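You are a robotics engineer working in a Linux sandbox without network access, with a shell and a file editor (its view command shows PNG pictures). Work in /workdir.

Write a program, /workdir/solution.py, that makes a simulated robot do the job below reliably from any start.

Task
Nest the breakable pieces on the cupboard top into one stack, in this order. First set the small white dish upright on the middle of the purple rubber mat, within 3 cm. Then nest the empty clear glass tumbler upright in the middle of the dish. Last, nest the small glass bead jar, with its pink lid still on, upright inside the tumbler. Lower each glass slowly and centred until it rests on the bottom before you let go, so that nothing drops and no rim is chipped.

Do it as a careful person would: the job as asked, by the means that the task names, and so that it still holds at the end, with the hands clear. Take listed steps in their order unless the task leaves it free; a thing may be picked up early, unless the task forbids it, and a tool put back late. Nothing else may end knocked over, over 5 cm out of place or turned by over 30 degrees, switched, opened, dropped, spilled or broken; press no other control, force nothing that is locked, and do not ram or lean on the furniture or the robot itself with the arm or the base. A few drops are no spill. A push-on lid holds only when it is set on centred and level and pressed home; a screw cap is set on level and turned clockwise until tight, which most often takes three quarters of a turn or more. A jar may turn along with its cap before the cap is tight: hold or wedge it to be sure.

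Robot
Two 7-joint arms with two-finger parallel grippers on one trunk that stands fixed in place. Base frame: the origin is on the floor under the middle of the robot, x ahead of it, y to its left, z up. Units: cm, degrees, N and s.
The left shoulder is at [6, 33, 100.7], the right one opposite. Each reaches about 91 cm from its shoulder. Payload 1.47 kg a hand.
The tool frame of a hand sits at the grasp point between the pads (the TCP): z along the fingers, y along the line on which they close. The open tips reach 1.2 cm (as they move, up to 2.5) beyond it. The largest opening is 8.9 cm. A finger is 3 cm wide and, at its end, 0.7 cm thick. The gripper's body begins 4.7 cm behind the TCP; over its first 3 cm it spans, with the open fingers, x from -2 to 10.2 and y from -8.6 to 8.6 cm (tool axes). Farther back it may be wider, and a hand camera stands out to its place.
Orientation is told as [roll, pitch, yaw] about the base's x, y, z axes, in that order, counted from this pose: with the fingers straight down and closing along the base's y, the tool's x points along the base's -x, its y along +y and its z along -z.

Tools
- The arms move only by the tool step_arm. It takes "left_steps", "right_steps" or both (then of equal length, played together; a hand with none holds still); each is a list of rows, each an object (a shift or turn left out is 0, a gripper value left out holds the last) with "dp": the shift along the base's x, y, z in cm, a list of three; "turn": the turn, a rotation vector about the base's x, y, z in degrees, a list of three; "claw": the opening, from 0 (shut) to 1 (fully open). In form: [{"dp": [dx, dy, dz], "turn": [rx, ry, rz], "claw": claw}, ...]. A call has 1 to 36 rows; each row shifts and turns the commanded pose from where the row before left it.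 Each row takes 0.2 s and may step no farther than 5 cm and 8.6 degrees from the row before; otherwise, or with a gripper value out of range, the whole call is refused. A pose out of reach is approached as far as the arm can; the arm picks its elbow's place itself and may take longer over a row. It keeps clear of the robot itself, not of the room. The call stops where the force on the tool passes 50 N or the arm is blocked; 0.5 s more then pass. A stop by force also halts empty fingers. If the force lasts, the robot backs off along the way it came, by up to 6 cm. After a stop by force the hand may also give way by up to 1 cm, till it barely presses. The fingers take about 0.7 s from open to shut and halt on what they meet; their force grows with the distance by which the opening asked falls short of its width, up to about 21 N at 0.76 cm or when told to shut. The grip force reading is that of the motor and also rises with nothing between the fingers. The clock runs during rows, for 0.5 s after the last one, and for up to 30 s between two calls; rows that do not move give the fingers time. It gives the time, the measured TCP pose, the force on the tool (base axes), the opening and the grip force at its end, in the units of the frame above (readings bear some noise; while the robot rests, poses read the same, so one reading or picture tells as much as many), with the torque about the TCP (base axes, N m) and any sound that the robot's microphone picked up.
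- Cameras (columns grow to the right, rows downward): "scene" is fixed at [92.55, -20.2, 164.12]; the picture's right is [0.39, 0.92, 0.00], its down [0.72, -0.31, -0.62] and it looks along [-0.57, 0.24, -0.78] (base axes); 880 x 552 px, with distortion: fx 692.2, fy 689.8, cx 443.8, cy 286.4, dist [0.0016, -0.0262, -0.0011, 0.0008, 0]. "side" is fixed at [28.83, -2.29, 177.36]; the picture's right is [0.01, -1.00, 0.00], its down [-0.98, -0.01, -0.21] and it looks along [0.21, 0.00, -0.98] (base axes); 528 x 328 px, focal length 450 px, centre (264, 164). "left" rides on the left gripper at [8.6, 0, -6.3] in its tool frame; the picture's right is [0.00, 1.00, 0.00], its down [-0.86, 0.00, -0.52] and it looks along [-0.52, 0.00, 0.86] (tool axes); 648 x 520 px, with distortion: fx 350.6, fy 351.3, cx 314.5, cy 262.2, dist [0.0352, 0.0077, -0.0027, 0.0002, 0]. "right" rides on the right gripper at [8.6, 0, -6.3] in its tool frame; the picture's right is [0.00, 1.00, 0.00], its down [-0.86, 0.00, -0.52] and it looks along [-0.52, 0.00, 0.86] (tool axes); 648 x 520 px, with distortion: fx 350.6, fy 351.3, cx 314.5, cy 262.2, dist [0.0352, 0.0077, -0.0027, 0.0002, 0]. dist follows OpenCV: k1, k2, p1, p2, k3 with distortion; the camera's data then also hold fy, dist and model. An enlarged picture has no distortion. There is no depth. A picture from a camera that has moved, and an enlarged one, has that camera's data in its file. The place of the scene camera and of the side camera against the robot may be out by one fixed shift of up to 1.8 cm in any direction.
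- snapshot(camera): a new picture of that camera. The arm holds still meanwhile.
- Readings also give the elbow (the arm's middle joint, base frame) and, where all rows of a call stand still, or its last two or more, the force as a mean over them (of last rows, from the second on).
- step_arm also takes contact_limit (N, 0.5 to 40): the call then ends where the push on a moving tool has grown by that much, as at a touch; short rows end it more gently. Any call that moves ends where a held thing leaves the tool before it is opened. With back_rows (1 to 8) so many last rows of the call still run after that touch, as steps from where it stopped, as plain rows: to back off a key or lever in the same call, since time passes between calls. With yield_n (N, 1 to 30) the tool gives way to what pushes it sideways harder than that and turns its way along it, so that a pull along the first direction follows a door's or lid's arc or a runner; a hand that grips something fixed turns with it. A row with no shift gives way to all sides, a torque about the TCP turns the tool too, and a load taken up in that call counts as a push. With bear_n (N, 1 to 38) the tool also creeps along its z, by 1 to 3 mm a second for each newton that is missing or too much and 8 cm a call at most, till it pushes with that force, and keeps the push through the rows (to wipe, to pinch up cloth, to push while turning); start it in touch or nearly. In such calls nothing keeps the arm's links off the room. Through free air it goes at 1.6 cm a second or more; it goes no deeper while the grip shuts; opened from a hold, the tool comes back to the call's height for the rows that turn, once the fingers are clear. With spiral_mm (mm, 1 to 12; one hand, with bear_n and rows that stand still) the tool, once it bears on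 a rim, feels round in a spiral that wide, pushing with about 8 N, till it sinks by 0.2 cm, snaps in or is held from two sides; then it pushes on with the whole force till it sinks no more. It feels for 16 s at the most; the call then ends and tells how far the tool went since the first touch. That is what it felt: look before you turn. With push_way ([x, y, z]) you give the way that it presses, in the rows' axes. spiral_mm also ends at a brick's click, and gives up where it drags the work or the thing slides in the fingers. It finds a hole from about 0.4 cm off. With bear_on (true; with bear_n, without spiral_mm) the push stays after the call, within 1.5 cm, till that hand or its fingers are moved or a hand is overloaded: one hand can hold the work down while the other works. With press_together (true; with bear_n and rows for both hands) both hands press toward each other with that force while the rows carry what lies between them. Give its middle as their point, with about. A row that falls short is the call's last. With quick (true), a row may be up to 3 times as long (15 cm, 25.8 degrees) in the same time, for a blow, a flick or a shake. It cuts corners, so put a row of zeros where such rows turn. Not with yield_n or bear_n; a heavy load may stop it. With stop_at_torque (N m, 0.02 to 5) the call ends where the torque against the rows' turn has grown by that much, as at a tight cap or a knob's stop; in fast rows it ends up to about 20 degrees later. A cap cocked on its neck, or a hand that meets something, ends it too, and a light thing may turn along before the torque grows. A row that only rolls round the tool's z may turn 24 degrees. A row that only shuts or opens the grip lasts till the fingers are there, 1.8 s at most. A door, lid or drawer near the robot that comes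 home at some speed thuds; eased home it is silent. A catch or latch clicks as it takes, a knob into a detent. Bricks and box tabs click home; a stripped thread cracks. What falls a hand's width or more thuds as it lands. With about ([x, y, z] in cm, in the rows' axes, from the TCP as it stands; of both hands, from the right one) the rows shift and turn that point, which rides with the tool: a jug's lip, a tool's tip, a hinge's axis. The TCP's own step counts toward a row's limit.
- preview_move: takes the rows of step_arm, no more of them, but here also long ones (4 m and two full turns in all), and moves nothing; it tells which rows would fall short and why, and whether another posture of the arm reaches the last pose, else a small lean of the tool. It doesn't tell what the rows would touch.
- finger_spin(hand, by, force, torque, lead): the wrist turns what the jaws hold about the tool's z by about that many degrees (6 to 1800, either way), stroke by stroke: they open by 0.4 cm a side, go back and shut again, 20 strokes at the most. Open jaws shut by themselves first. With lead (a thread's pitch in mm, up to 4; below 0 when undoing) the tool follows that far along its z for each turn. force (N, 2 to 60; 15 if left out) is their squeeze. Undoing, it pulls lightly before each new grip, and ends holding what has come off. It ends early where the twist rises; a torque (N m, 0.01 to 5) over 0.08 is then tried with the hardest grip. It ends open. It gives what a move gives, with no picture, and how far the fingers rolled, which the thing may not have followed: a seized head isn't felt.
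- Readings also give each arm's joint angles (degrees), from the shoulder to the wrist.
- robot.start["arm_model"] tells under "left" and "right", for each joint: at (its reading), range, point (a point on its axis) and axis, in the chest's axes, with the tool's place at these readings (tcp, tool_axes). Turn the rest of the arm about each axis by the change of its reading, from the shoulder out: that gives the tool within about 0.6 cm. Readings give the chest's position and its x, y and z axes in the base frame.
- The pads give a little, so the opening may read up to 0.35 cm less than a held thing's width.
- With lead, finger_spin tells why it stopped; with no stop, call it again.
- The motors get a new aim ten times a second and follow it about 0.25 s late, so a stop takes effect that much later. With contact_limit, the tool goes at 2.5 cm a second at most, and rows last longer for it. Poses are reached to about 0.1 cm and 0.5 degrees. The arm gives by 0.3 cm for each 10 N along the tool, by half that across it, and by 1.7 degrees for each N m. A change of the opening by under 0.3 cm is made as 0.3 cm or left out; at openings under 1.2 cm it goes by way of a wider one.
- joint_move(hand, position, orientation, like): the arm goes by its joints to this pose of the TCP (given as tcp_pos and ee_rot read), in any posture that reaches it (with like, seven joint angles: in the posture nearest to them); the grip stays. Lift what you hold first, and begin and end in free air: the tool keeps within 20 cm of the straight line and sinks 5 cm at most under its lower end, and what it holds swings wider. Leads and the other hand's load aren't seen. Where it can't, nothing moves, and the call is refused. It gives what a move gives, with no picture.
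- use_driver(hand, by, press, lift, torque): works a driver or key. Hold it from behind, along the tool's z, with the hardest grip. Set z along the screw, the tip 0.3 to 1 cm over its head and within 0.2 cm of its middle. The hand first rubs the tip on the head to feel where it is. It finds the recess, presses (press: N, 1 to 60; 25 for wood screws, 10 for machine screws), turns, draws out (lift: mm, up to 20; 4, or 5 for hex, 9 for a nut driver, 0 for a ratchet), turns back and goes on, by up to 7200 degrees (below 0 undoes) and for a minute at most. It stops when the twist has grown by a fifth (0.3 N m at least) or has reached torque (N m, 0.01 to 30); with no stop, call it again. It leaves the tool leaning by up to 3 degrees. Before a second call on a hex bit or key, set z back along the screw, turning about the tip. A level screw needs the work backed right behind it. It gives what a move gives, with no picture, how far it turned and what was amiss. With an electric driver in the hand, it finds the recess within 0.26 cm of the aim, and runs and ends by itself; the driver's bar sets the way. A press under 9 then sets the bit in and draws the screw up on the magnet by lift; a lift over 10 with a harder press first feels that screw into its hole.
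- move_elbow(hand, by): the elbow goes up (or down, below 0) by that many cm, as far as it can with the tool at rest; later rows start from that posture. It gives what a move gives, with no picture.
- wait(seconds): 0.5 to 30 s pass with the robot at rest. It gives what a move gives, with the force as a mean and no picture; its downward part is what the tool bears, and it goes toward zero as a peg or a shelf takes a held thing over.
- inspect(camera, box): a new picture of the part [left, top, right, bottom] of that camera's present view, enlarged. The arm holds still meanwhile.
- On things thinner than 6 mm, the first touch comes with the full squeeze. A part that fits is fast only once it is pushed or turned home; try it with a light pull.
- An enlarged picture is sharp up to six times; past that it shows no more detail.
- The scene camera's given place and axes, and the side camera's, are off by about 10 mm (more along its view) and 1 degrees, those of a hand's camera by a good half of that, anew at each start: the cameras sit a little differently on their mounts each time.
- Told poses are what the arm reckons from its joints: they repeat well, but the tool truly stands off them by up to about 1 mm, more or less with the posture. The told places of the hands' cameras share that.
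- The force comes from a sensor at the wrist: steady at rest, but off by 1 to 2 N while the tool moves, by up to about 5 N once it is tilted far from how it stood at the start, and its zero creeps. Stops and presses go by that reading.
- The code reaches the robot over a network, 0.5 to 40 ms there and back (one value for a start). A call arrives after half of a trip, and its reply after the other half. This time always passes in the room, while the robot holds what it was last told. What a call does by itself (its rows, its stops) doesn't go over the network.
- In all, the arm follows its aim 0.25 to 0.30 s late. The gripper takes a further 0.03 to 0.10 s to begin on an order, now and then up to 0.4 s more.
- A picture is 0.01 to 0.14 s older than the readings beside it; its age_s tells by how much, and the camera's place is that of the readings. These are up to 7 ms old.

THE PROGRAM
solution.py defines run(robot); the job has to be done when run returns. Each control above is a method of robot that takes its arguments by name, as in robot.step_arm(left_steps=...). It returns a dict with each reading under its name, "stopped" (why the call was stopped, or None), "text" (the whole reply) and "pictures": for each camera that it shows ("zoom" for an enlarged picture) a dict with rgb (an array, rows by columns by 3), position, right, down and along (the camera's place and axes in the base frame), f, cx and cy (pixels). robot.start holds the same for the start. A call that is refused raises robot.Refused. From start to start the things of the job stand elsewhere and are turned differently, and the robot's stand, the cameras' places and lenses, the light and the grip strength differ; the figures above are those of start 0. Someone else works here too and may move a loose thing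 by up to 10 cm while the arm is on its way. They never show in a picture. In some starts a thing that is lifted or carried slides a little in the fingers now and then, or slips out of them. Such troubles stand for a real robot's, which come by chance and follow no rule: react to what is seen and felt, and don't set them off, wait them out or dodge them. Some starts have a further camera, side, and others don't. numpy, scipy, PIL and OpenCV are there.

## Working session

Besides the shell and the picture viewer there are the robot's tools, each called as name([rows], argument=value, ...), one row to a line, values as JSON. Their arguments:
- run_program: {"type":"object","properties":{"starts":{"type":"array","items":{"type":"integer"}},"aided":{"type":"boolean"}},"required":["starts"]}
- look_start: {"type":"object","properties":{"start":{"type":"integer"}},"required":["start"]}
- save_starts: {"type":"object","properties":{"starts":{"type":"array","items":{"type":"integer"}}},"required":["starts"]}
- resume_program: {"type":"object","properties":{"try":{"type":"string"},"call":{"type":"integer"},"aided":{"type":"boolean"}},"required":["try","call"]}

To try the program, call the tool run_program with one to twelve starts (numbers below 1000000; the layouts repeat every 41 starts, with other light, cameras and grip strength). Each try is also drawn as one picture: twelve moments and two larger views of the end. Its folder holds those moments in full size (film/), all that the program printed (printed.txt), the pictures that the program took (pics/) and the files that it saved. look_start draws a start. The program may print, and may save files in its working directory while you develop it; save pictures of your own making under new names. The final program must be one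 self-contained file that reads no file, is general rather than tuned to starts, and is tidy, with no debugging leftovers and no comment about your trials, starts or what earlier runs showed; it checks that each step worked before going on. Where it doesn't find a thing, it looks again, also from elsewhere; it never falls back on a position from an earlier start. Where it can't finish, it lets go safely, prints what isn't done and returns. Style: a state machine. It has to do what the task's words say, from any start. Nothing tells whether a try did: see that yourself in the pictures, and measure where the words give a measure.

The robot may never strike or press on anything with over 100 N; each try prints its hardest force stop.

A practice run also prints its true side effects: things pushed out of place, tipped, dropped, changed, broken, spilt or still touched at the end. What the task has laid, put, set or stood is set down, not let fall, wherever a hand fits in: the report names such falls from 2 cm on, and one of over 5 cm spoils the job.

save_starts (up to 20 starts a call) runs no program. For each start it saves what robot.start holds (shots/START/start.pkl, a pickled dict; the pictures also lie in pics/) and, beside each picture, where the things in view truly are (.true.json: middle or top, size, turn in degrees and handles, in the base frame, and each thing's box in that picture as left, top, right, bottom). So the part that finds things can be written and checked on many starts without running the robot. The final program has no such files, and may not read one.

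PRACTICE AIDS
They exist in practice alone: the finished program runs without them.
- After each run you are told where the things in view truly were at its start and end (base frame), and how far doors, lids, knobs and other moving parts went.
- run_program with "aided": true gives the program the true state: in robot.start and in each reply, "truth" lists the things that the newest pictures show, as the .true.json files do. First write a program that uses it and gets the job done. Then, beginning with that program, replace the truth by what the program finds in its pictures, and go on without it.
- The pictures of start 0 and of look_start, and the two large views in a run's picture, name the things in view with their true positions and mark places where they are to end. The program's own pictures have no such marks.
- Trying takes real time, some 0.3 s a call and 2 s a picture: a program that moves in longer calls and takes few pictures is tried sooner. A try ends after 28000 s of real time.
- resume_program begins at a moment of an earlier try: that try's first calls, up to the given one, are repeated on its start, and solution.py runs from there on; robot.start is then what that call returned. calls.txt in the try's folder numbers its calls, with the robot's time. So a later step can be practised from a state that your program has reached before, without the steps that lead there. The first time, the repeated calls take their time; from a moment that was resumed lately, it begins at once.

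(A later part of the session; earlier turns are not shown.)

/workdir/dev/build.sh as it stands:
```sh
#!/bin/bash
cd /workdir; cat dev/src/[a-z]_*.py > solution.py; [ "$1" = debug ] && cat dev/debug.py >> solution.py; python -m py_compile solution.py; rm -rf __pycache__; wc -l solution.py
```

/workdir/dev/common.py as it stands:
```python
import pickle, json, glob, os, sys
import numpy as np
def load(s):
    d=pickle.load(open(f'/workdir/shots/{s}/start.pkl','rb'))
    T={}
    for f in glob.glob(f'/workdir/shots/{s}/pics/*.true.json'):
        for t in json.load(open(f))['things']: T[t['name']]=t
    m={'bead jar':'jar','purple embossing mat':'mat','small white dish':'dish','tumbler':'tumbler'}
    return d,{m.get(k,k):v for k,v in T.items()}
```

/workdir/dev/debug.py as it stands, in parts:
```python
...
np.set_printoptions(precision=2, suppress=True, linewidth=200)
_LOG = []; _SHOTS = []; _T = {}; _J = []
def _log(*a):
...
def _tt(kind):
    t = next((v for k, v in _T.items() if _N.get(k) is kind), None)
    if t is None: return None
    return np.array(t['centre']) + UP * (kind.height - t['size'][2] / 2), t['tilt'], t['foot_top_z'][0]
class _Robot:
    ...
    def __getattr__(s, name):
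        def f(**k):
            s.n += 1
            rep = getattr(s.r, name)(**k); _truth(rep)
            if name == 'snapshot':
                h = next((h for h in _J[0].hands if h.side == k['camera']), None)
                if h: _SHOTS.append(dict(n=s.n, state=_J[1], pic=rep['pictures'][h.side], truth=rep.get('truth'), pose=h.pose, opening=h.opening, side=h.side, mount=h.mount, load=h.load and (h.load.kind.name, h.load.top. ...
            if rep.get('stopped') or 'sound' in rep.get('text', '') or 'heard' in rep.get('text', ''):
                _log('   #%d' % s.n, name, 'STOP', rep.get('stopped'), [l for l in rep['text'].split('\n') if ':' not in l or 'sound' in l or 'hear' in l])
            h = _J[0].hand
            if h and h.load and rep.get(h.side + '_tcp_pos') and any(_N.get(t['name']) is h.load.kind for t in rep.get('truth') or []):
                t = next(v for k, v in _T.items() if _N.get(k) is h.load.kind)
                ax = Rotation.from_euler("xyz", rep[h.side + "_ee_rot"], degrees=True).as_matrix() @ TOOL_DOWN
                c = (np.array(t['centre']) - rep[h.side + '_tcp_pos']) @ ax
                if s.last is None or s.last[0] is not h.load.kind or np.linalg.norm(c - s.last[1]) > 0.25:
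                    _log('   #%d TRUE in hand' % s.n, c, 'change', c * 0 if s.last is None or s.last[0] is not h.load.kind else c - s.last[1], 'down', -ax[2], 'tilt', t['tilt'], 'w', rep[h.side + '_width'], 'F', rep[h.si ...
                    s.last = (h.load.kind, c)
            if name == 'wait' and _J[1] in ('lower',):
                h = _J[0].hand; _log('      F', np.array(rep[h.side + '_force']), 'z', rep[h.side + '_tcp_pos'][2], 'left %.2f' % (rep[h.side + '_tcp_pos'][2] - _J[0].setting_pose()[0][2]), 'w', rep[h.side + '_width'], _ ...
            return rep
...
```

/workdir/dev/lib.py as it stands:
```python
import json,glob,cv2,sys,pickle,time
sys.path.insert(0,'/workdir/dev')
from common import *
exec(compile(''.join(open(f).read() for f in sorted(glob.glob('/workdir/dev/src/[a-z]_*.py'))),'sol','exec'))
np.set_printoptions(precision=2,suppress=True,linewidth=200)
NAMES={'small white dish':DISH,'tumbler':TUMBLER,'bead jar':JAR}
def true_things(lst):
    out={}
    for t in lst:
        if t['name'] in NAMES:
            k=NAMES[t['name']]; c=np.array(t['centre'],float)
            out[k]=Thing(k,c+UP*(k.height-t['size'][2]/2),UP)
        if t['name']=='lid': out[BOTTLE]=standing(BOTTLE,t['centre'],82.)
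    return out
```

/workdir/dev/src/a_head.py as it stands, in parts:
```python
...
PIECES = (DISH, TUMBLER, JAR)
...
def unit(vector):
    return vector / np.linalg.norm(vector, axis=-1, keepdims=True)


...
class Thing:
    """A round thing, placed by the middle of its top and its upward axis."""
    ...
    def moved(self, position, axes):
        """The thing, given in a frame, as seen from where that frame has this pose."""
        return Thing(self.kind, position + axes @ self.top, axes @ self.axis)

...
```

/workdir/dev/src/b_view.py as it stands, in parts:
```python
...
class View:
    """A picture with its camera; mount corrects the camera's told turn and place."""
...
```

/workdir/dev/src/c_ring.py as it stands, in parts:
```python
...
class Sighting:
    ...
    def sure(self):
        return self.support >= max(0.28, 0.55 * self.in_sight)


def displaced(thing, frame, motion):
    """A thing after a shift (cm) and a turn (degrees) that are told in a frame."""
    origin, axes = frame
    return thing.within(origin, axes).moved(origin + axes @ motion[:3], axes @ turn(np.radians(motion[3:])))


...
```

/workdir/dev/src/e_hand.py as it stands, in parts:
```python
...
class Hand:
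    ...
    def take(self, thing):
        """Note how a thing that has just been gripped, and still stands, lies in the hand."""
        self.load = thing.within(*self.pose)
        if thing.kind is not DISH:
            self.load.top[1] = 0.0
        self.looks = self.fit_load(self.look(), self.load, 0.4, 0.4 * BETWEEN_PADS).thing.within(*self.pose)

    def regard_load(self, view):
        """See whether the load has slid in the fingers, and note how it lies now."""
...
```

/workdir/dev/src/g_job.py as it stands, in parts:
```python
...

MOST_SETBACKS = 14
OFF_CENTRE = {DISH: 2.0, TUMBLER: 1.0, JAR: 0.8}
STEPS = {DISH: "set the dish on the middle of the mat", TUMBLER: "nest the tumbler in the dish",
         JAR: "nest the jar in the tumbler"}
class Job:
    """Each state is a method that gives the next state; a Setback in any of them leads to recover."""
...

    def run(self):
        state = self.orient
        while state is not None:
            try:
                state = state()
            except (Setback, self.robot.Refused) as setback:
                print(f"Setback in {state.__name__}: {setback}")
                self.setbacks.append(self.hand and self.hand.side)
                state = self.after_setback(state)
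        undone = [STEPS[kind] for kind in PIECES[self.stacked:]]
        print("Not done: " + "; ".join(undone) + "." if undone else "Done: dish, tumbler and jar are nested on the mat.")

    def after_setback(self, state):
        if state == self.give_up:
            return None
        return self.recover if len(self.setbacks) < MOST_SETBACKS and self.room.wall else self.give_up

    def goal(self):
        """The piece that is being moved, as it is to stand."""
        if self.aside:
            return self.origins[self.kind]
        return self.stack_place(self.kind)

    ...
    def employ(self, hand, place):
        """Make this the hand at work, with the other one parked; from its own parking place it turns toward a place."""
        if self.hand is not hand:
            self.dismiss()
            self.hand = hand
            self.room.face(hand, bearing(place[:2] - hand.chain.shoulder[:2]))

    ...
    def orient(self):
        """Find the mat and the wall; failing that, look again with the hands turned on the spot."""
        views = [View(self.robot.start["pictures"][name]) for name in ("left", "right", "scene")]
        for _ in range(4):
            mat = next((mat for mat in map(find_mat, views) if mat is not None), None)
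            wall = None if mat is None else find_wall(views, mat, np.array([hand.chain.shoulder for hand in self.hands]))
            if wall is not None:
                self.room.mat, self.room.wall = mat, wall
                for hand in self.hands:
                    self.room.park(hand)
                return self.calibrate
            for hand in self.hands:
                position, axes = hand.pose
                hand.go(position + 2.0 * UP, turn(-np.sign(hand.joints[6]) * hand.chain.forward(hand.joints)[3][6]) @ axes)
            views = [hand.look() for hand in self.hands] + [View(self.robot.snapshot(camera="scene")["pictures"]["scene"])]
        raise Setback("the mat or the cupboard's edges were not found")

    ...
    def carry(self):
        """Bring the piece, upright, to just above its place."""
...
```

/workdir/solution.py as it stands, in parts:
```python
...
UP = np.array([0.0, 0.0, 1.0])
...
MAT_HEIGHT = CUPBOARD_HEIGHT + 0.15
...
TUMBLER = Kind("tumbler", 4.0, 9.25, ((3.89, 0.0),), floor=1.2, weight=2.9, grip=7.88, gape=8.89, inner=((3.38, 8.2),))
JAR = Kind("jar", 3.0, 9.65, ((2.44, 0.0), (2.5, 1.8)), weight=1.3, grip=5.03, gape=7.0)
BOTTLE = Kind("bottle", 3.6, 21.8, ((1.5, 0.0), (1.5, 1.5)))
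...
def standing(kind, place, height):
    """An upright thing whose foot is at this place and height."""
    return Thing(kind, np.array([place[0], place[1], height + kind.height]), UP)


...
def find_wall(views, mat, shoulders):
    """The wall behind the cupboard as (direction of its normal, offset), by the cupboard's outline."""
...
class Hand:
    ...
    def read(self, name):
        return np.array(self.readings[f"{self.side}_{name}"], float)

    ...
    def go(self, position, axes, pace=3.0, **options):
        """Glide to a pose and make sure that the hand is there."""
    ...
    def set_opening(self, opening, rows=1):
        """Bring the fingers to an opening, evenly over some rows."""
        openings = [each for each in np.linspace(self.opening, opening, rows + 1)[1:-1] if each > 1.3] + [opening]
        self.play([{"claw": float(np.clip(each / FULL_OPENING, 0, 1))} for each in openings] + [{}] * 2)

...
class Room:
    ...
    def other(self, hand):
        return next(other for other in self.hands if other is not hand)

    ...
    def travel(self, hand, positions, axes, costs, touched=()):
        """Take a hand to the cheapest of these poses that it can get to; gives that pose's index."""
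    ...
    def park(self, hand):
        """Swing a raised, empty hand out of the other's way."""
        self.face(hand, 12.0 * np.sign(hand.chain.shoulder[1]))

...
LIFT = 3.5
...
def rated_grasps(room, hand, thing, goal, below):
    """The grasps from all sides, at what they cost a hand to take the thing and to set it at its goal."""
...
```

```bash
cd /workdir; cut -c1-170 runs/015_start10/log.txt | sed 's/the force on the tool changed by as much.*/limit/' | grep -v "fit 0.7"; for s in 1 2 3 4 5 7 9 11; do echo == $s; sed -n '/centre jar/,/release jar/p' runs/015_start$s/log.txt | grep -E "seen.*tumb|load|F \[" | tail -5| cut -c1-150; done
```

```text
   0.0 #0 orient None
   7.6 #2 calibrate None
  19.4 #12 calibrate None left [ 48.42   5.04 115.16] az -41 lean 15 [35. -5. -2. 97.  2. 74. 42.]
  35.9 #25 calibrate None right [ 40.06   0.41 115.24] az 37 lean 15 [ 37. -11.   7. 103.  -0.  73. -42.]
  35.9 #25 choose None right [ 40.06   0.41 115.24] az 37 lean 15 [ 37. -11.   7. 103.  -0.  73. -42.]
  35.9 #25 survey None right [ 40.06   0.41 115.24] az 37 lean 15 [ 37. -11.   7. 103.  -0.  73. -42.]
  39.9    #28 seen tumbler [-0.16 -0.2  -0.  ] d51 | jar [-0.12 -0.08  0.05] d49 | bottle [ 95.76  -8.48 103.8 ] d43 |
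  42.8    #31 seen tumbler [-0.21 -0.21 -0.  ] d57 | jar [-0.14 -0.13  0.05] d53 | bottle [ 95.65  -8.69 103.8 ] d43 |
  51.1    #38 seen dish [-0.09 -0.1   0.  ] d62 | tumbler [-0.28 -0.09 -0.  ] d48 | jar [-0.21 -0.06  0.05] d46 |
  51.1 #38 choose None left [ 53.88  11.96 128.33] az -23 lean 25 [22. -2.  1. 75. -0. 82.  0.]
  62.1 #45 approach dish right [ 63.19 -14.67  95.26] az -80 lean 22 [ 16.  32.  13.  78. -28.  80.  25.]
  62.1    #46 seen dish [0.03 0.05 0.  ] d21 |
  65.2    #48 seen dish [-0.   -0.09  0.  ] d17 |
  68.8 #49 grip dish right [ 63.95 -18.31  85.98] az -80 lean 22 [ 13.  34.  11.  88. -31.  66.  27.]
  72.2       fit 0.4 [ 0.03 -0.04 -0.08] [ 0.82 -0.19 -0.07] 0.68/0.76
  72.2    #52 load None top [-0.   -0.09  0.  ] tilt 0.0 true tilt,foot (0, 82.0) foot 82.00 w 0.62
  72.2    #53 TRUE in hand [0.02 4.05 3.96] change [0. 0. 0.] down [-0.   -0.37  0.93] tilt 0 w 0.62 F [-0.5, -0.3, -1.4] [0.08, -0.04, 0.04]
  75.8       fit 0.2 [-0.   -0.    0.02] [0.   0.01 0.  ] 0.74/0.76
  75.8    #55 load False top [ 0.02 -0.1  -0.07] tilt 0.1 true tilt,foot (0, 85.4) foot 85.43 w 0.62
  75.8 #55 carry dish right [ 63.98 -18.34  89.44] az -80 lean 22 [ 13.  32.  11.  86. -29.  70.  25.]
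  80.4 #57 centre dish right [44.11  2.2  89.73] az -60 lean 22 [ 31.  21.  23. 104. -30.  69.  37.]
  80.4       fit 0.2 [ 0.01 -0.    0.03] [-0.11  0.01  0.  ] 0.43/0.75
  80.4    #58 load True top [ 0.01 -0.09 -0.01] tilt 0.5 true tilt,foot (1, 85.6) foot 85.69 w 0.62
  80.4    #58 seen
  81.7 #59 lower dish right [44.18  2.32 89.58] az -61 lean 23 [ 31.  21.  23. 103. -31.  70.  37.]
  81.7       F [-0.4 -0.5 -1.3] z 89.59 left 3.45 w 0.62 (array([46.9 , -2.2 , 89.15]), 0, 85.5)
  86.7    #62 step_arm STOP stopped in row 13 (right hand): limit
  91.2       F [ 0.1 -0.4 -0.4] z 86.12 left -0.02 w 0.62 (array([46.8 , -2.2 , 85.75]), 0, 82.1)
  93.7       F [-0.3 -0.4  2.3] z 86.1 left -0.04 w 0.62 (array([46.8 , -2.2 , 85.75]), 0, 82.1)
  94.8 #66 release dish right [44.15  2.36 86.1 ] az -61 lean 23 [ 32.  24.  22. 105. -33.  66.  40.]
 100.2 #68 verify dish right [44.13  2.27 91.93] az -61 lean 23 [ 32.  20.  23. 102. -30.  73.  36.]
 104.9    #72 seen dish [-0.05 -0.14  0.05] d39 | jar [-0.1   0.02  0.05] d33 |
 104.9 #72 choose dish right [ 46.31  -2.64 115.93] az 36 lean 15 [19. -6. 17. 96.  2. 74. -1.]
 114.6 #79 approach tumbler left [67.7  14.25 98.85] az 7 lean 0 [16. 37.  1. 62. -1. 81. -3.]
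 114.6    #80 seen dish [-0.03 -0.34  0.05] d37 | tumbler [-0.17 -0.24 -0.  ] d16 | jar [-0.16 -0.17  0.05] d23 |
 117.7    #82 seen tumbler [-0.2  -0.26 -0.  ] d13 | jar [-0.15 -0.22  0.05] d20 |
 121.5 #83 grip tumbler left [67.8  14.06 88.88] az 126 lean 0 [16. 39.  1. 74. -1. 67. -2.]
 125.2       fit 0.4 [ 0.44  0.14 -0.32] [0.31 0.91 0.01] 0.32/1.44
 125.2    #86 load None top [-0.11  0.03 -0.  ] tilt 0.0 true tilt,foot (0, 82.0) foot 82.00 w 7.76
 125.2    #87 TRUE in hand [ 0.13 -0.06  2.33] change [ 0. -0.  0.] down [ 0.01 -0.    1.  ] tilt 0 w 7.76 F [-0.1, -0.2, -2.7] [0.03, -0.01, 0.0]
 128.8 #89 carry tumbler left [67.87 14.08 92.34] az 160 lean 0 [16. 38.  1. 70. -1. 72. -3.]
 137.5 #93 centre tumbler left [46.84 -2.48 94.53] az 160 lean 0 [ 33.  15.   9. 102.  -2.  64.  23.]
 137.5    #94 seen dish [-0.22 -0.25  0.05] d18 |
 138.7 #95 lower tumbler left [46.64 -2.57 94.55] az 160 lean 0 [ 33.  15.   9. 102.  -2.  64.  23.]
 138.7       F [-0.1 -0.2 -2.6] z 94.55 left 4.44 w 7.76 (array([46.7 , -2.6 , 96.95]), 0, 87.7)
 144.8    #98 step_arm STOP stopped in row 9 (left hand): limit
 148.4       F [ 0.3  0.  -0.7] z 90.32 left 0.21 w 7.76 (array([46.7 , -2.5 , 92.65]), 0, 83.4)
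 150.8       F [ 0.1  0.1 -0.7] z 90.3 left 0.19 w 7.76 (array([46.7 , -2.5 , 92.65]), 0, 83.4)
 153.3       F [0.  0.3 1.9] z 90.26 left 0.15 w 7.76 (array([46.7 , -2.5 , 92.65]), 0, 83.4)
 154.4 #104 release tumbler left [46.66 -2.53 90.26] az -166 lean 0 [ 33.  17.   9. 106.  -3.  57.  23.]
 160.3 #106 verify tumbler left [46.61 -2.52 96.07] az 160 lean 0 [ 33.  14.   9. 101.  -2.  66.  23.]
 164.0    #110 seen dish [-0.19 -0.16  0.05] d39 | tumbler [-0.16  0.03 -0.05] d33 | jar [-0.24 -0.1   0.05] d33 |
 164.0 #110 choose tumbler left [ 48.15   1.81 115.7 ] az -41 lean 15 [29. -2.  7. 92.  2. 75. 24.]
 175.6 #117 approach jar left [ 57.94   6.3  102.66] az 177 lean 0 [27. 22.  1. 78. -0. 80. -3.]
 175.6    #118 seen dish [-0.17 -0.15  0.05] d30 | jar [-0.22 -0.17  0.05] d19 |
 178.9    #120 seen dish [-0.17 -0.15  0.05] d27 | jar [-0.24 -0.17  0.05] d16 |
 182.6 #121 grip jar left [57.99  6.19 92.6 ] az 23 lean 0 [27. 24.  1. 92. -1. 64. -2.]
 186.8       fit 0.4 [ 0.17  0.29 -0.12] [ 1.24 -0.26  0.02] 0.88/0.88
 186.8    #124 load None top [-0.13  0.05 -0.05] tilt 0.0 true tilt,foot (0, 82.0) foot 82.00 w 5.07
 186.8    #125 TRUE in hand [0.07 0.03 5.99] change [0. 0. 0.] down [-0.01  0.01  1.  ] tilt 0 w 5.07 F [0.1, -0.1, -1.3] [0.02, 0.0, -0.02]
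 190.3       fit 0.2 [0.   0.   0.01] [-0.01 -0.   -0.  ] 0.84/0.86
 190.3    #127 load False top [-0.14  0.06 -0.01] tilt 0.1 true tilt,foot (0, 85.4) foot 85.44 w 5.07
 190.3 #127 carry jar left [58.    6.23 96.09] az 29 lean 1 [27. 22.  1. 89. -1. 69. -2.]
 196.7 #131 centre jar left [ 46.66  -2.28 105.11] az 29 lean 1 [35. 12.  7. 89. -2. 79. 12.]
 196.7       fit 0.2 [0. 0. 0.] [-0. -0. -0.] 0.83/0.86
 196.7    #132 load False top [-0.18  0.05  0.01] tilt 0.1 true tilt,foot (0, 94.5) foot 94.46 w 5.07
 196.7    #132 seen dish [-0.22 -0.11  0.05] d27 | tumbler [-0.18 -0.02 -0.05] d21 |
 198.0 #133 lower jar left [ 46.75  -2.35 105.19] az 29 lean 1 [35. 12.  7. 88. -2. 80. 12.]
 198.0       F [ 0.1 -0.1 -1.5] z 105.2 left 10.10 w 5.07 (array([ 46.8,  -2.3, 104.2]), 0, 94.5)
 210.8    #137 step_arm STOP stopped in row 5 (left hand): limit
 214.4       F [0.8 0.7 2.5] z 95.22 left 0.12 w 5.07 (array([46.8, -2.4, 94.2]), 0, 84.5)
 215.5 #139 release jar left [46.7  -2.41 95.22] az 26 lean 1 [ 35.  14.   7. 102.  -3.  64.  13.]
 221.8 #141 verify jar left [ 46.65  -2.44 101.08] az 33 lean 1 [35. 12.  7. 95. -2. 73. 13.]
 225.3    #145 seen dish [-0.19 -0.13  0.05] d39 | tumbler [-0.2  -0.09 -0.05] d32 | jar [-0.14 -0.08 -0.  ] d31 |
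 225.3 #145 choose jar left [ 46.21  -2.02 115.92] az -41 lean 15 [33.  0.  8. 89.  0. 76. -0.]
 229.9 end; real 371 s wall (np.float64(45.5), np.float64(69.26564244861834)) [array([ 0.  , -0.01,  0.  ,  0.73, -0.41, -0.12]), array([ 0.  ,  0.  , -0.01, -0.05, -0.13
== 1
 212.6    #141 seen dish [ 0.06 -0.08  0.05] d33 | tumbler [-0.05 -0.04 -0.05] d26 |
 215.3    #144 load False top [-0.02 -0.03 -0.02] tilt 0.1 true tilt,foot (0, 94.4) foot 94.43 w 5.08
 216.5       F [-0.4  0.1 -1.1] z 105.43 left 10.08 w 5.08 (array([ 48. ,   8. , 104.2]), 0, 94.5)
 233.2       F [-0.1  0.2 -0.2] z 95.4 left 0.05 w 5.08 (array([47.9,  8. , 94.2]), 0, 84.5)
 235.6       F [-0.4  0.4  2.4] z 95.39 left 0.04 w 5.08 (array([47.9,  8. , 94.1]), 0, 84.5)
== 2
 190.6    #125 load False top [-0.03 -0.   -0.1 ] tilt 0.2 true tilt,foot (0, 94.7) foot 94.65 w 5.03
 193.3    #128 seen dish [-0.18 -0.06  0.05] d33 | tumbler [-0.08 -0.02 -0.05] d27 |
 198.7    #133 load False top [ 0.01  0.03 -0.05] tilt 0.1 true tilt,foot (0, 94.5) foot 94.50 w 5.03
 199.8       F [ 0.5 -0.4 -1.7] z 105.22 left 10.05 w 5.03 (array([ 56.6,   3. , 104.2]), 0, 94.5)
 216.6       F [ 0.5 -0.2  0. ] z 95.2 left 0.03 w 5.03 (array([56.6,  3. , 94.2]), 0, 84.5)
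== 3
 255.7    #169 load False top [-0.04 -0.   -0.07] tilt 0.0 true tilt,foot (0, 94.5) foot 94.48 w 5.05
 255.7    #169 seen dish [0.   0.05 0.05] d30 | tumbler [ 0.01  0.1  -0.05] d24 |
 257.0       F [ 0.   0.  -1.2] z 105.59 left 10.13 w 5.05 (array([ 49.8,  10. , 104.2]), 0, 94.6)
 273.3       F [-0.2  0.3  0. ] z 95.5 left 0.04 w 5.05 (array([49.8, 10. , 94.2]), 0, 84.5)
 275.8       F [ 0.1 -0.1  2.6] z 95.49 left 0.03 w 5.05 (array([49.8, 10. , 94.1]), 0, 84.5)
== 4
2809.2    #2063 load False top [ 0.1   0.09 -0.04] tilt 0.1 true tilt,foot (0, 94.5) foot 94.51 w 5.04
2809.2    #2063 seen dish [-0.1   0.09  0.05] d28 | tumbler [-0.07  0.2  -0.05] d22 |
2810.4       F [ 0.4  0.6 -1.3] z 105.27 left 10.01 w 5.04 (array([ 52.4,   2.4, 104.1]), 0, 94.4)
2826.7       F [ 0.4  0.7 -0.6] z 95.31 left 0.05 w 5.04 (array([52.4,  2.5, 94.2]), 0, 84.5)
2829.2       F [0.7 1.1 2.2] z 95.3 left 0.04 w 5.04 (array([52.4,  2.5, 94.2]), 1, 84.5)
== 5
 210.1    #139 load False top [0.01 0.06 0.  ] tilt 0.1 true tilt,foot (0, 94.4) foot 94.45 w 5.08
 210.1    #139 seen dish [0.01 0.07 0.05] d31 | tumbler [-0.03  0.1  -0.05] d24 |
 211.3       F [ 0.3 -0.1 -0.1] z 105.48 left 10.00 w 5.08 (array([ 52.1,   1.8, 104.1]), 0, 94.4)
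 227.9       F [ 0.1 -0.4  1. ] z 95.58 left 0.10 w 5.08 (array([52.2,  1.8, 94.2]), 0, 84.5)
 230.3       F [ 0.  -0.7  3.3] z 95.56 left 0.08 w 5.08 (array([52.2,  1.8, 94.2]), 0, 84.5)
== 7
 221.7    #146 seen dish [ 0.05 -0.11  0.05] d34 | tumbler [-0.05 -0.1  -0.05] d28 |
 224.3    #149 load False top [ 0.04 -0.06  0.01] tilt 0.0 true tilt,foot (0, 94.5) foot 94.56 w 5.0
 225.5       F [-0.4 -0.1 -0.8] z 105.5 left 10.04 w 5.0 (array([ 51.9,  -0.1, 104.1]), 0, 94.5)
 242.0       F [-0.7  0.2  0.3] z 95.56 left 0.10 w 5.0 (array([51.9, -0.2, 94.2]), 0, 84.5)
 244.5       F [-0.5  0.2  3.3] z 95.54 left 0.08 w 5.0 (array([51.9, -0.2, 94.2]), 0, 84.5)
== 9
 217.0    #141 load False top [-0.14 -0.03 -0.04] tilt 0.1 true tilt,foot (0, 94.5) foot 94.51 w 5.08
 217.0    #141 seen dish [-0.12  0.05  0.05] d30 | tumbler [-0.12  0.03 -0.05] d23 |
 218.2       F [ 0.3  0.4 -1.8] z 105.64 left 10.05 w 5.08 (array([ 55.3,  10.8, 104.1]), 0, 94.5)
 234.8       F [ 0.4  0.4 -0.3] z 95.67 left 0.08 w 5.08 (array([55.3, 10.8, 94.2]), 0, 84.5)
== 11
 187.9    #122 load False top [-0.16  0.01  0.01] tilt 0.0 true tilt,foot (0, 94.5) foot 94.46 w 5.04
 190.5    #125 seen dish [-0.16 -0.04  0.05] d35 | tumbler [-0.27 -0.04 -0.05] d28 |
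 193.0    #128 load False top [-0.17  0.05 -0.04] tilt 0.0 true tilt,foot (0, 94.5) foot 94.51 w 5.04
 194.2       F [-0.4 -0.4 -1.4] z 105.57 left 10.07 w 5.04 (array([ 54. ,   6.8, 104.2]), 0, 94.5)
 210.8       F [-0.2 -0.4  0.3] z 95.54 left 0.04 w 5.04 (array([54. ,  6.8, 94.2]), 0, 84.5)
```

```bash
cd /workdir/dev; cat > t_slide.py <<'EOF'
from t_show import *
import lib
KN={x.name:x for x in PIECES}
class FH(Hand):
    def __init__(s): s.load=s.looks=None
    pose=property(lambda s:s.s['pose']); opening=property(lambda s:s.s['opening'])
    def look(s): return View(s.s['pic'],s.s['mount'])
def seqs(pattern='../runs/01[3-9]*/shots.pkl'):
  for run in sorted(glob.glob(pattern)):
    S=pickle.load(open(run,'rb')); cur=None
    for s in S:
        if not s['load']:
            if cur: yield run[8:-10],cur
            cur=None
        elif cur is None: cur=[s]
        elif s['state'] in('grip','centre') and len(cur)<3: cur.append(s)
    if cur: yield run[8:-10],cur
if __name__=='__main__':
  rng=np.random.default_rng(1); R={}
  for run,Q in seqs():
    k=KN[Q[0]['load'][0]]
    if k.name not in sys.argv[1:]: continue
    h=FH(); h.s=Q[0]; load=Thing(k,*Q[0]['load'][1:]); h.take(load.moved(*h.pose)); looks=h.looks
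    lean=np.degrees(np.arccos(-h.pose[1][2,2])); line=f"{run} {k.name} lean{lean:.0f} bias {looks.top-load.top}{np.degrees(looks.axis-load.axis)[0]:.1f} |"
    for s in Q[1:]:
        h.s=s; v=h.look()
        for sl,rot in ((0,0),(.4,0),(1.0,0),(0,5),(.5,-10)):
            down=-h.pose[1][2]*[1,0,1]; m=np.array([*(-sl*unit(down)),0,-rot,0]); fr=(np.zeros(3),np.eye(3))
            h.load,h.looks=displaced(load,fr,m),displaced(looks,fr,m)
            t=time.time(); r=h.regard_load(v); 
            e=(h.load.foot-load.foot)@h.pose[1].T; a=np.degrees(np.linalg.norm(h.load.axis-load.axis))
            R.setdefault((k.name,sl,rot),[]).append((r,np.linalg.norm(e[:2]),abs(e[2]),a,time.time()-t))
            line+=f" {'T' if r else 'f'}{np.linalg.norm(e[:2]):.1f},{e[2]:.1f},{a:.0f}"
        line+=' |'
    print(line)
  for k,r in R.items():
    r=np.array(r,float); print(k,'detected %.2f'%r[:,0].mean(),'side',np.percentile(r[:,1],[50,90,100]),'z',np.percentile(r[:,2],[50,90,100]),'tilt',np.percentile(r[:,3],[50,90,100]),'t %.2f'%r[:,4].max())
EOF
sed -i 's/max(0.28, 0.55 \* self.in_sight)/max(0.3, 0.42 * self.in_sight)/' src/c_ring.py; python t_slide.py dish tumbler jar
```

```text
013_start32 dish lean22 bias [ 0.09  0.02 -0.07]0.8 | f0.0,0.0,0 T0.0,0.0,0 T0.0,0.0,0 T0.0,0.0,0 T0.0,0.0,0 | f0.0,0.0,0 T0.0,-0.0,0 T0.1,0.0,0 T0.0,-0.0,0 T0.1,-0.0,0 |
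013_start32 tumbler lean0 bias [ 0.44 -0.   -0.31]0.3 | f0.0,0.0,0 T0.1,-0.0,0 T0.1,-0.0,0 T0.1,0.0,0 T0.1,-0.1,0 | f0.0,0.0,0 T0.1,0.0,0 T0.1,-0.0,0 T0.1,0.0,0 T0.1,-0.1,0 |
014_start0 dish lean22 bias [-0.08 -0.01  0.03]0.6 | f0.0,0.0,0 T0.2,0.1,1 T0.1,0.0,0 T0.2,0.1,1 T0.2,0.1,1 | f0.0,0.0,0 T0.0,0.0,0 T0.0,0.0,0 T0.1,0.0,0 T0.1,0.0,0 |
014_start0 tumbler lean0 bias [ 0.14  0.11 -0.22]0.9 | T0.1,-0.4,6 T0.1,-0.5,5 T0.1,-0.4,6 T0.1,-0.4,6 T0.1,-0.5,5 | T0.1,-0.4,6 T0.1,-0.5,6 T0.1,-0.4,6 T0.1,-0.4,6 T0.0,-0.4,6 |
014_start0 jar lean40 bias [ 0.17  0.01 -0.1 ]-0.9 | f0.0,0.0,0 f0.0,0.4,0 T0.1,0.1,1 f1.0,0.0,5 T0.1,0.1,1 | f0.0,0.0,0 f0.0,0.4,0 T0.1,0.1,0 f1.0,0.0,5 T0.1,0.0,0 |
014_start32 dish lean22 bias [0.08 0.01 0.03]1.1 | f0.0,0.0,0 T0.0,-0.0,0 T0.0,-0.0,0 T0.0,0.0,0 T0.0,-0.0,1 | T0.0,-0.1,1 T0.0,-0.1,1 T0.0,-0.1,1 T0.0,-0.1,1 T0.0,-0.1,1 |
014_start32 tumbler lean0 bias [ 0.18  0.01 -0.19]0.9 | T0.3,0.0,0 T0.3,0.0,0 T0.4,0.0,0 T0.3,0.1,0 T0.4,0.0,0 | T0.3,0.1,1 T0.3,0.1,1 T0.4,0.1,1 T0.3,0.1,0 T0.4,0.0,0 |
014_start32 tumbler lean40 bias [ 0.18 -0.04 -0.35]-1.0 | f0.0,0.0,0 f0.0,0.4,0 T0.0,0.1,1 T0.1,0.1,1 T0.0,0.1,1 | f0.0,0.0,0 f0.0,0.4,0 T0.2,-0.6,2 T0.3,-0.7,2 T0.2,-0.7,2 |
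014_start32 jar lean10 bias [ 0.1  -0.04 -0.07]0.2 | f0.0,0.0,0 T0.1,0.0,1 T0.1,0.0,0 T0.0,0.0,0 f1.9,0.7,10 | f0.0,0.0,0 T0.1,0.0,1 T0.1,0.0,1 T0.2,0.0,2 T0.1,0.0,1 |
015_start1 dish lean22 bias [-0.04  0.01 -0.1 ]-0.0 | f0.0,0.0,0 T0.0,-0.0,0 T0.0,-0.0,0 T0.0,-0.0,0 T0.0,-0.0,0 | f0.0,0.0,0 T0.0,-0.0,0 T0.0,-0.0,0 T0.0,-0.0,0 T0.0,-0.0,0 |
015_start1 tumbler lean10 bias [ 0.46  0.02 -0.24]-1.5 | T0.8,-0.8,7 T0.8,-0.8,7 T0.8,-0.8,7 T0.9,-0.8,7 T0.8,-0.9,7 | T0.8,-0.8,7 T0.8,-0.8,7 T0.8,-0.8,7 T0.8,-0.7,7 T0.8,-0.8,7 |
015_start1 jar lean50 bias [ 0.21  0.09 -0.11]-0.2 | f0.0,0.0,0 f0.0,0.4,0 T1.9,0.2,12 f1.0,-0.0,5 T1.1,0.1,6 | f0.0,0.0,0 f0.0,0.4,0 T1.8,0.2,11 f1.0,-0.0,5 T1.2,0.2,7 |
015_start10 dish lean22 bias [ 0.01 -0.03 -0.07]0.8 | f0.0,0.0,0 T0.1,0.0,0 T0.1,0.0,0 T0.1,0.0,0 T0.1,0.0,0 | f0.0,0.0,0 T0.1,-0.0,0 T0.1,-0.0,0 T0.1,-0.0,0 T0.1,-0.0,1 |
015_start10 tumbler lean0 bias [ 0.44  0.13 -0.32]0.2 | T0.3,-0.1,1 T0.7,-1.0,7 T0.7,-0.9,7 T0.8,-0.9,7 T0.7,-1.0,7 | T0.3,-0.1,1 T0.9,-1.2,7 T0.8,-1.0,7 T1.0,-1.2,7 T0.7,-1.0,6 |
015_start10 jar lean0 bias [ 0.14  0.28 -0.09]1.4 | f0.0,0.0,0 T0.2,0.0,1 T0.2,0.0,1 T0.2,0.1,1 T0.2,0.0,1 | f0.0,0.0,0 T0.1,0.0,0 T0.1,0.0,0 T0.1,0.1,0 T0.3,0.1,1 |
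015_start11 dish lean22 bias [-0.14  0.01 -0.03]0.3 | f0.0,0.0,0 T0.1,0.0,0 T0.1,-0.0,0 T0.0,-0.0,0 T0.1,0.0,0 | f0.0,0.0,0 T0.1,-0.0,0 T0.1,-0.0,0 T0.0,-0.0,0 T0.1,0.0,1 |
015_start11 tumbler lean0 bias [0.04 0.05 0.12]-1.5 | f0.0,0.0,0 T0.1,0.1,7 T0.6,-0.5,8 T0.6,-0.5,8 T0.6,-0.5,8 | f0.0,0.0,0 T0.2,0.0,7 T0.2,-0.0,7 T0.2,-0.0,7 T0.6,-0.5,8 |
015_start11 jar lean40 bias [ 0.18  0.04 -0.15]-0.0 | f0.0,0.0,0 f0.0,0.4,0 T0.1,0.1,0 T0.3,0.0,2 T0.8,0.0,5 | f0.0,0.0,0 f0.0,0.4,0 T0.1,0.1,1 T0.4,0.1,3 T0.8,0.1,5 |
015_start2 dish lean22 bias [-0.02  0.01  0.03]1.0 | f0.0,0.0,0 T0.1,0.1,1 T0.2,0.1,1 T0.2,0.1,1 T0.1,0.1,1 | f0.0,0.0,0 T0.1,0.1,1 T0.1,0.1,1 T0.1,0.1,1 T0.1,0.1,1 |
015_start2 tumbler lean10 bias [ 0.36  0.02 -0.28]-0.9 | f0.0,0.0,0 T0.4,-0.5,4 T0.4,-0.4,4 T0.4,-0.4,4 T0.4,-0.6,4 | f0.0,0.0,0 T0.5,-0.6,5 T0.5,-0.6,5 T0.5,-0.6,5 T0.1,0.0,1 |
015_start2 jar lean60 bias [ 0.21  0.04 -0.19]0.2 | f0.0,0.0,0 f0.0,0.4,0 T0.2,0.1,1 T0.5,0.1,3 T0.1,0.1,1 | f0.0,0.0,0 f0.0,0.4,0 T0.1,0.1,1 T0.6,0.1,3 T0.1,0.0,0 |
015_start3 dish lean22 bias [ 0.01 -0.02 -0.07]0.2 | f0.0,0.0,0 T0.1,0.0,0 T0.1,-0.0,0 T0.1,-0.0,0 T0.1,-0.0,0 | f0.0,0.0,0 T0.0,-0.0,0 T0.0,-0.0,0 T0.0,-0.0,0 T0.0,-0.0,0 |
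015_start3 tumbler lean40 bias [-0.1  -0.13  0.16]1.3 | T0.2,-0.0,2 T0.2,-0.0,2 T0.2,-0.0,2 T0.2,-0.0,2 T0.2,-0.1,2 | T0.2,-0.0,2 T0.2,-0.1,2 T0.2,-0.0,2 T0.2,-0.0,2 T0.2,-0.0,2 |
015_start3 jar lean20 bias [ 0.2  -0.04 -0.14]1.0 | f0.0,0.0,0 T0.5,0.0,3 T0.5,0.1,4 T0.5,0.0,4 T0.0,0.0,1 | f0.0,0.0,0 T0.8,0.1,6 T0.9,0.1,6 T0.7,0.1,5 T0.5,0.1,4 |
015_start4 dish lean22 bias [ 0.13 -0.    0.09]1.3 | f0.0,0.0,0 T0.5,-0.2,2 T0.5,-0.2,2 T0.5,-0.2,2 T0.5,-0.3,2 | T0.0,-0.0,1 T0.0,-0.1,1 T0.1,-0.0,1 T0.0,-0.0,1 T0.0,-0.1,1 |
015_start4 tumbler lean50 bias [-0.15 -0.07  0.07]-0.2 | f0.0,0.0,0 f0.0,0.4,0 T0.1,-0.1,1 T0.1,-0.2,0 T0.1,-0.1,1 | f0.0,0.0,0 f0.0,0.4,0 T0.1,-0.2,1 T0.1,-0.3,1 T0.1,-0.3,1 |
015_start4 jar lean10 bias [ 0.15 -0.07 -0.04]1.3 | f0.0,0.0,0 T0.1,-0.0,1 T0.1,-0.0,1 T0.1,-0.0,0 f1.9,0.7,10 | f0.0,0.0,0 T0.2,0.0,2 T0.2,0.0,1 T0.6,-0.0,4 f1.9,0.7,10 |
015_start5 dish lean22 bias [-0.05 -0.1   0.06]0.4 | f0.0,0.0,0 T0.1,0.0,0 T0.1,0.0,0 T0.1,0.0,0 T0.1,0.0,0 | f0.0,0.0,0 T0.1,0.0,0 T0.0,-0.0,0 T0.1,0.0,0 T0.1,0.0,0 |
015_start5 tumbler lean10 bias [ 0.13 -0.03 -0.04]-0.4 | f0.0,0.0,0 T0.1,0.0,0 T0.1,0.0,0 T0.1,0.0,0 T0.1,0.0,0 | f0.0,0.0,0 T0.4,-0.8,6 T0.4,-0.7,6 T0.4,-0.7,6 T0.1,0.1,1 |
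015_start5 jar lean20 bias [ 0.17 -0.12 -0.09]0.5 | f0.0,0.0,0 T0.0,0.0,0 T0.3,0.0,2 T0.4,0.1,3 T0.0,0.0,0 | f0.0,0.0,0 T0.0,0.1,1 T0.4,0.1,3 T0.5,0.1,4 T0.3,0.1,2 |
015_start7 dish lean22 bias [ 0.03  0.05 -0.02]1.0 | f0.0,0.0,0 T0.0,0.0,0 T0.0,0.0,0 T0.0,-0.0,0 T0.0,-0.0,0 | f0.0,0.0,0 T0.0,0.0,0 T0.1,0.1,0 T0.0,0.0,0 T0.0,0.0,0 |
015_start7 tumbler lean50 bias [-0.14  0.03  0.12]0.5 | f0.0,0.0,0 T0.2,-0.1,1 T0.1,-0.1,1 T0.2,-0.1,1 T0.1,-0.1,1 | f0.0,0.0,0 f0.0,0.4,0 T0.0,-0.1,1 T0.0,-0.1,1 T0.0,-0.1,1 |
015_start7 jar lean40 bias [ 0.18  0.09 -0.09]0.9 | f0.0,0.0,0 f0.0,0.4,0 T0.3,0.0,2 T0.2,0.0,1 T0.0,0.0,0 | f0.0,0.0,0 f0.0,0.4,0 T0.1,0.0,0 T0.1,0.0,1 T0.1,-0.0,0 |
015_start9 dish lean22 bias [-0.21 -0.05 -0.11]-0.7 | f0.0,0.0,0 T0.5,-0.2,1 T0.5,-0.2,1 T0.5,-0.3,1 T0.5,-0.2,1 | f0.0,0.0,0 T0.0,-0.0,0 T0.0,-0.0,0 T0.0,-0.0,0 T0.1,0.0,0 |
015_start9 tumbler lean50 bias [-0.24 -0.02  0.28]-0.2 | f0.0,0.0,0 f0.0,0.4,0 T0.1,-0.0,0 T0.1,-0.1,0 T0.2,-0.1,0 | f0.0,0.0,0 T0.1,0.1,0 T0.1,0.1,0 T0.1,-0.0,0 T0.2,-0.1,0 |
015_start9 jar lean30 bias [ 0.15 -0.02 -0.12]1.4 | f0.0,0.0,0 T0.2,0.1,1 T0.1,0.0,1 T0.2,-0.0,1 T0.1,0.0,1 | f0.0,0.0,0 T0.3,0.1,2 T0.1,0.0,1 T2.1,0.3,14 T0.1,0.0,1 |
('dish', 0, 0) detected 0.08 side [0.   0.   0.04] z [0.   0.   0.06] tilt [0.   0.   0.99] t 0.65
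('dish', 0.4, 0) detected 1.00 side [0.05 0.18 0.51] z [0.02 0.08 0.24] tilt [0.42 0.94 1.65] t 0.70
('dish', 1.0, 0) detected 1.00 side [0.06 0.15 0.51] z [0.02 0.09 0.24] tilt [0.38 0.95 1.65] t 0.72
('dish', 0, 5) detected 1.00 side [0.04 0.19 0.52] z [0.03 0.08 0.26] tilt [0.41 0.92 1.55] t 0.75
('dish', 0.5, -10) detected 1.00 side [0.06 0.2  0.5 ] z [0.03 0.1  0.25] tilt [0.44 1.01 1.69] t 0.75
('tumbler', 0, 0) detected 0.38 side [0.   0.35 0.85] z [0.   0.44 0.84] tilt [0.   5.56 7.12] t 0.94
('tumbler', 0.4, 0) detected 0.77 side [0.15 0.77 0.9 ] z [0.4  0.79 1.18] tilt [1.38 6.91 7.23] t 0.95
('tumbler', 1.0, 0) detected 1.00 side [0.22 0.75 0.84] z [0.14 0.8  1.02] tilt [1.61 6.74 8.  ] t 0.98
('tumbler', 0, 5) detected 1.00 side [0.23 0.8  0.99] z [0.14 0.76 1.23] tilt [1.6  7.17 7.96] t 0.98
('tumbler', 0.5, -10) detected 1.00 side [0.17 0.68 0.77] z [0.11 0.87 1.05] tilt [1.13 6.96 7.91] t 0.94
('jar', 0, 0) detected 0.00 side [0. 0. 0.] z [0. 0. 0.] tilt [0. 0. 0.] t 0.05
('jar', 0.4, 0) detected 0.55 side [0.03 0.26 0.8 ] z [0.1 0.4 0.4] tilt [0.24 2.15 5.71] t 0.62
('jar', 1.0, 0) detected 1.00 side [0.14 0.86 1.85] z [0.05 0.13 0.25] tilt [ 0.9   5.88 11.73] t 0.60
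('jar', 0, 5) detected 0.82 side [0.45 0.96 2.11] z [0.05 0.09 0.29] tilt [ 2.95  5.   14.12] t 0.63
('jar', 0.5, -10) detected 0.86 side [0.17 1.8  1.88] z [0.05 0.66 0.72] tilt [1.02 9.73 9.99] t 0.62
```

```bash
cd /workdir/dev; python - <<'EOF'
p='src/g_job.py'; s=open(p).read()
s=s.replace("MOST_SETBACKS = 14\n","MOST_SETBACKS = 12\nMOST_STATES = 130\n")
a=s.index("    def run(self):"); b=s.index("    def goal(self):")
s=s[:a]+'''    def run(self):
        state, count = self.orient, 0
        while state is not None:
            count += 1
            if count == MOST_STATES or len(self.setbacks) >= MOST_SETBACKS:
                state = self.give_up
            try:
                state = state()
            except (Setback, self.robot.Refused) as setback:
                print(f"Setback in {state.__name__}: {setback}")
                self.setbacks.append(self.hand and self.hand.side)
                state = None if state == self.give_up else self.recover if self.room.wall else self.give_up
        undone = [STEPS[kind] for kind in PIECES[self.stacked:]]
        print("Not done: " + "; ".join(undone) + "." if undone else "Done: dish, tumbler and jar are nested on the mat.")

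'''+s[b:]
open(p,'w').write(s)
p='debug.py'; s=open(p).read()
s=s.replace("            s.n += 1\n","            s.n += 1\n            if s.n > _MAXCALLS: raise RuntimeError('too many calls')\n")
s=s.replace("_LOG = [];","_MAXCALLS = 480; _LOG = [];")
open(p,'w').write(s)
EOF
cat > probe.py <<'EOF'

_MAXCALLS = 70
def _probe(self):
    room = self.room
    _J[1] = 'probe'
    views = [View(self.robot.start["pictures"][name]) for name in ("left", "right", "scene")]
    mat = next(m for m in map(find_mat, views) if m is not None)
    room.mat, room.wall = mat, find_wall(views, mat, np.array([h.chain.shoulder for h in self.hands]))
    for k in PIECES:
        if _tt(k): room.things[k] = standing(k, _tt(k)[0], 82.0)
    if 'lid' in _T: room.things[BOTTLE] = standing(BOTTLE, _T['lid']['centre'], 82.0)
    kind = self.kind = JAR if JAR in room.things else TUMBLER
    thing = room.things[kind]; goal = standing(kind, mat, MAT_HEIGHT); self.aside = True; self.origins[kind] = goal
    rated = {hand: rated_grasps(room, hand, thing, goal, ()) for hand in self.hands}
    hand = min(rated, key=lambda hand: rated[hand].costs.min()); grasps = rated[hand]
    room.park(room.other(hand)); self.employ(hand, thing.top); hand.set_opening(kind.gape)
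    i = room.travel(hand, thing.top + grasps.offsets - 5 * grasps.entries, grasps.axes, grasps.costs)
    hand.look(); room.things[kind] = thing = standing(kind, _tt(kind)[0], 82.0)
    hand.go(thing.top + grasps.offsets[i] - 5 * grasps.entries[i], grasps.axes[i], 2.0)
    hand.go(thing.top + grasps.offsets[i], grasps.axes[i], 1.5, contact_limit=4.0)
    hand.set_opening(kind.grip - 1.0, rows=3); room.things.pop(kind); hand.take(thing)
    p, ax = hand.pose; hand.go(p + LIFT * UP, ax, 0.8); hand.look()
    self.carry(); p, ax = hand.pose; hand.go(p + 9 * UP, ax, 2.0); hand.look(); hand.go(p, ax, 0.8)
    if _J[2].last: print('in hand at the end', _J[2].last[1], [l for l in _LOG if 'TRUE' in l][1:])
def _run(self):
    try: _probe(self)
    except Exception as e: print('probe ended:', repr(e), [l for l in _LOG if 'TRUE' in l][1:])
Job.run = _run
EOF
./build.sh debug; cat probe.py >> ../solution.py
```

```text
1494 solution.py
```

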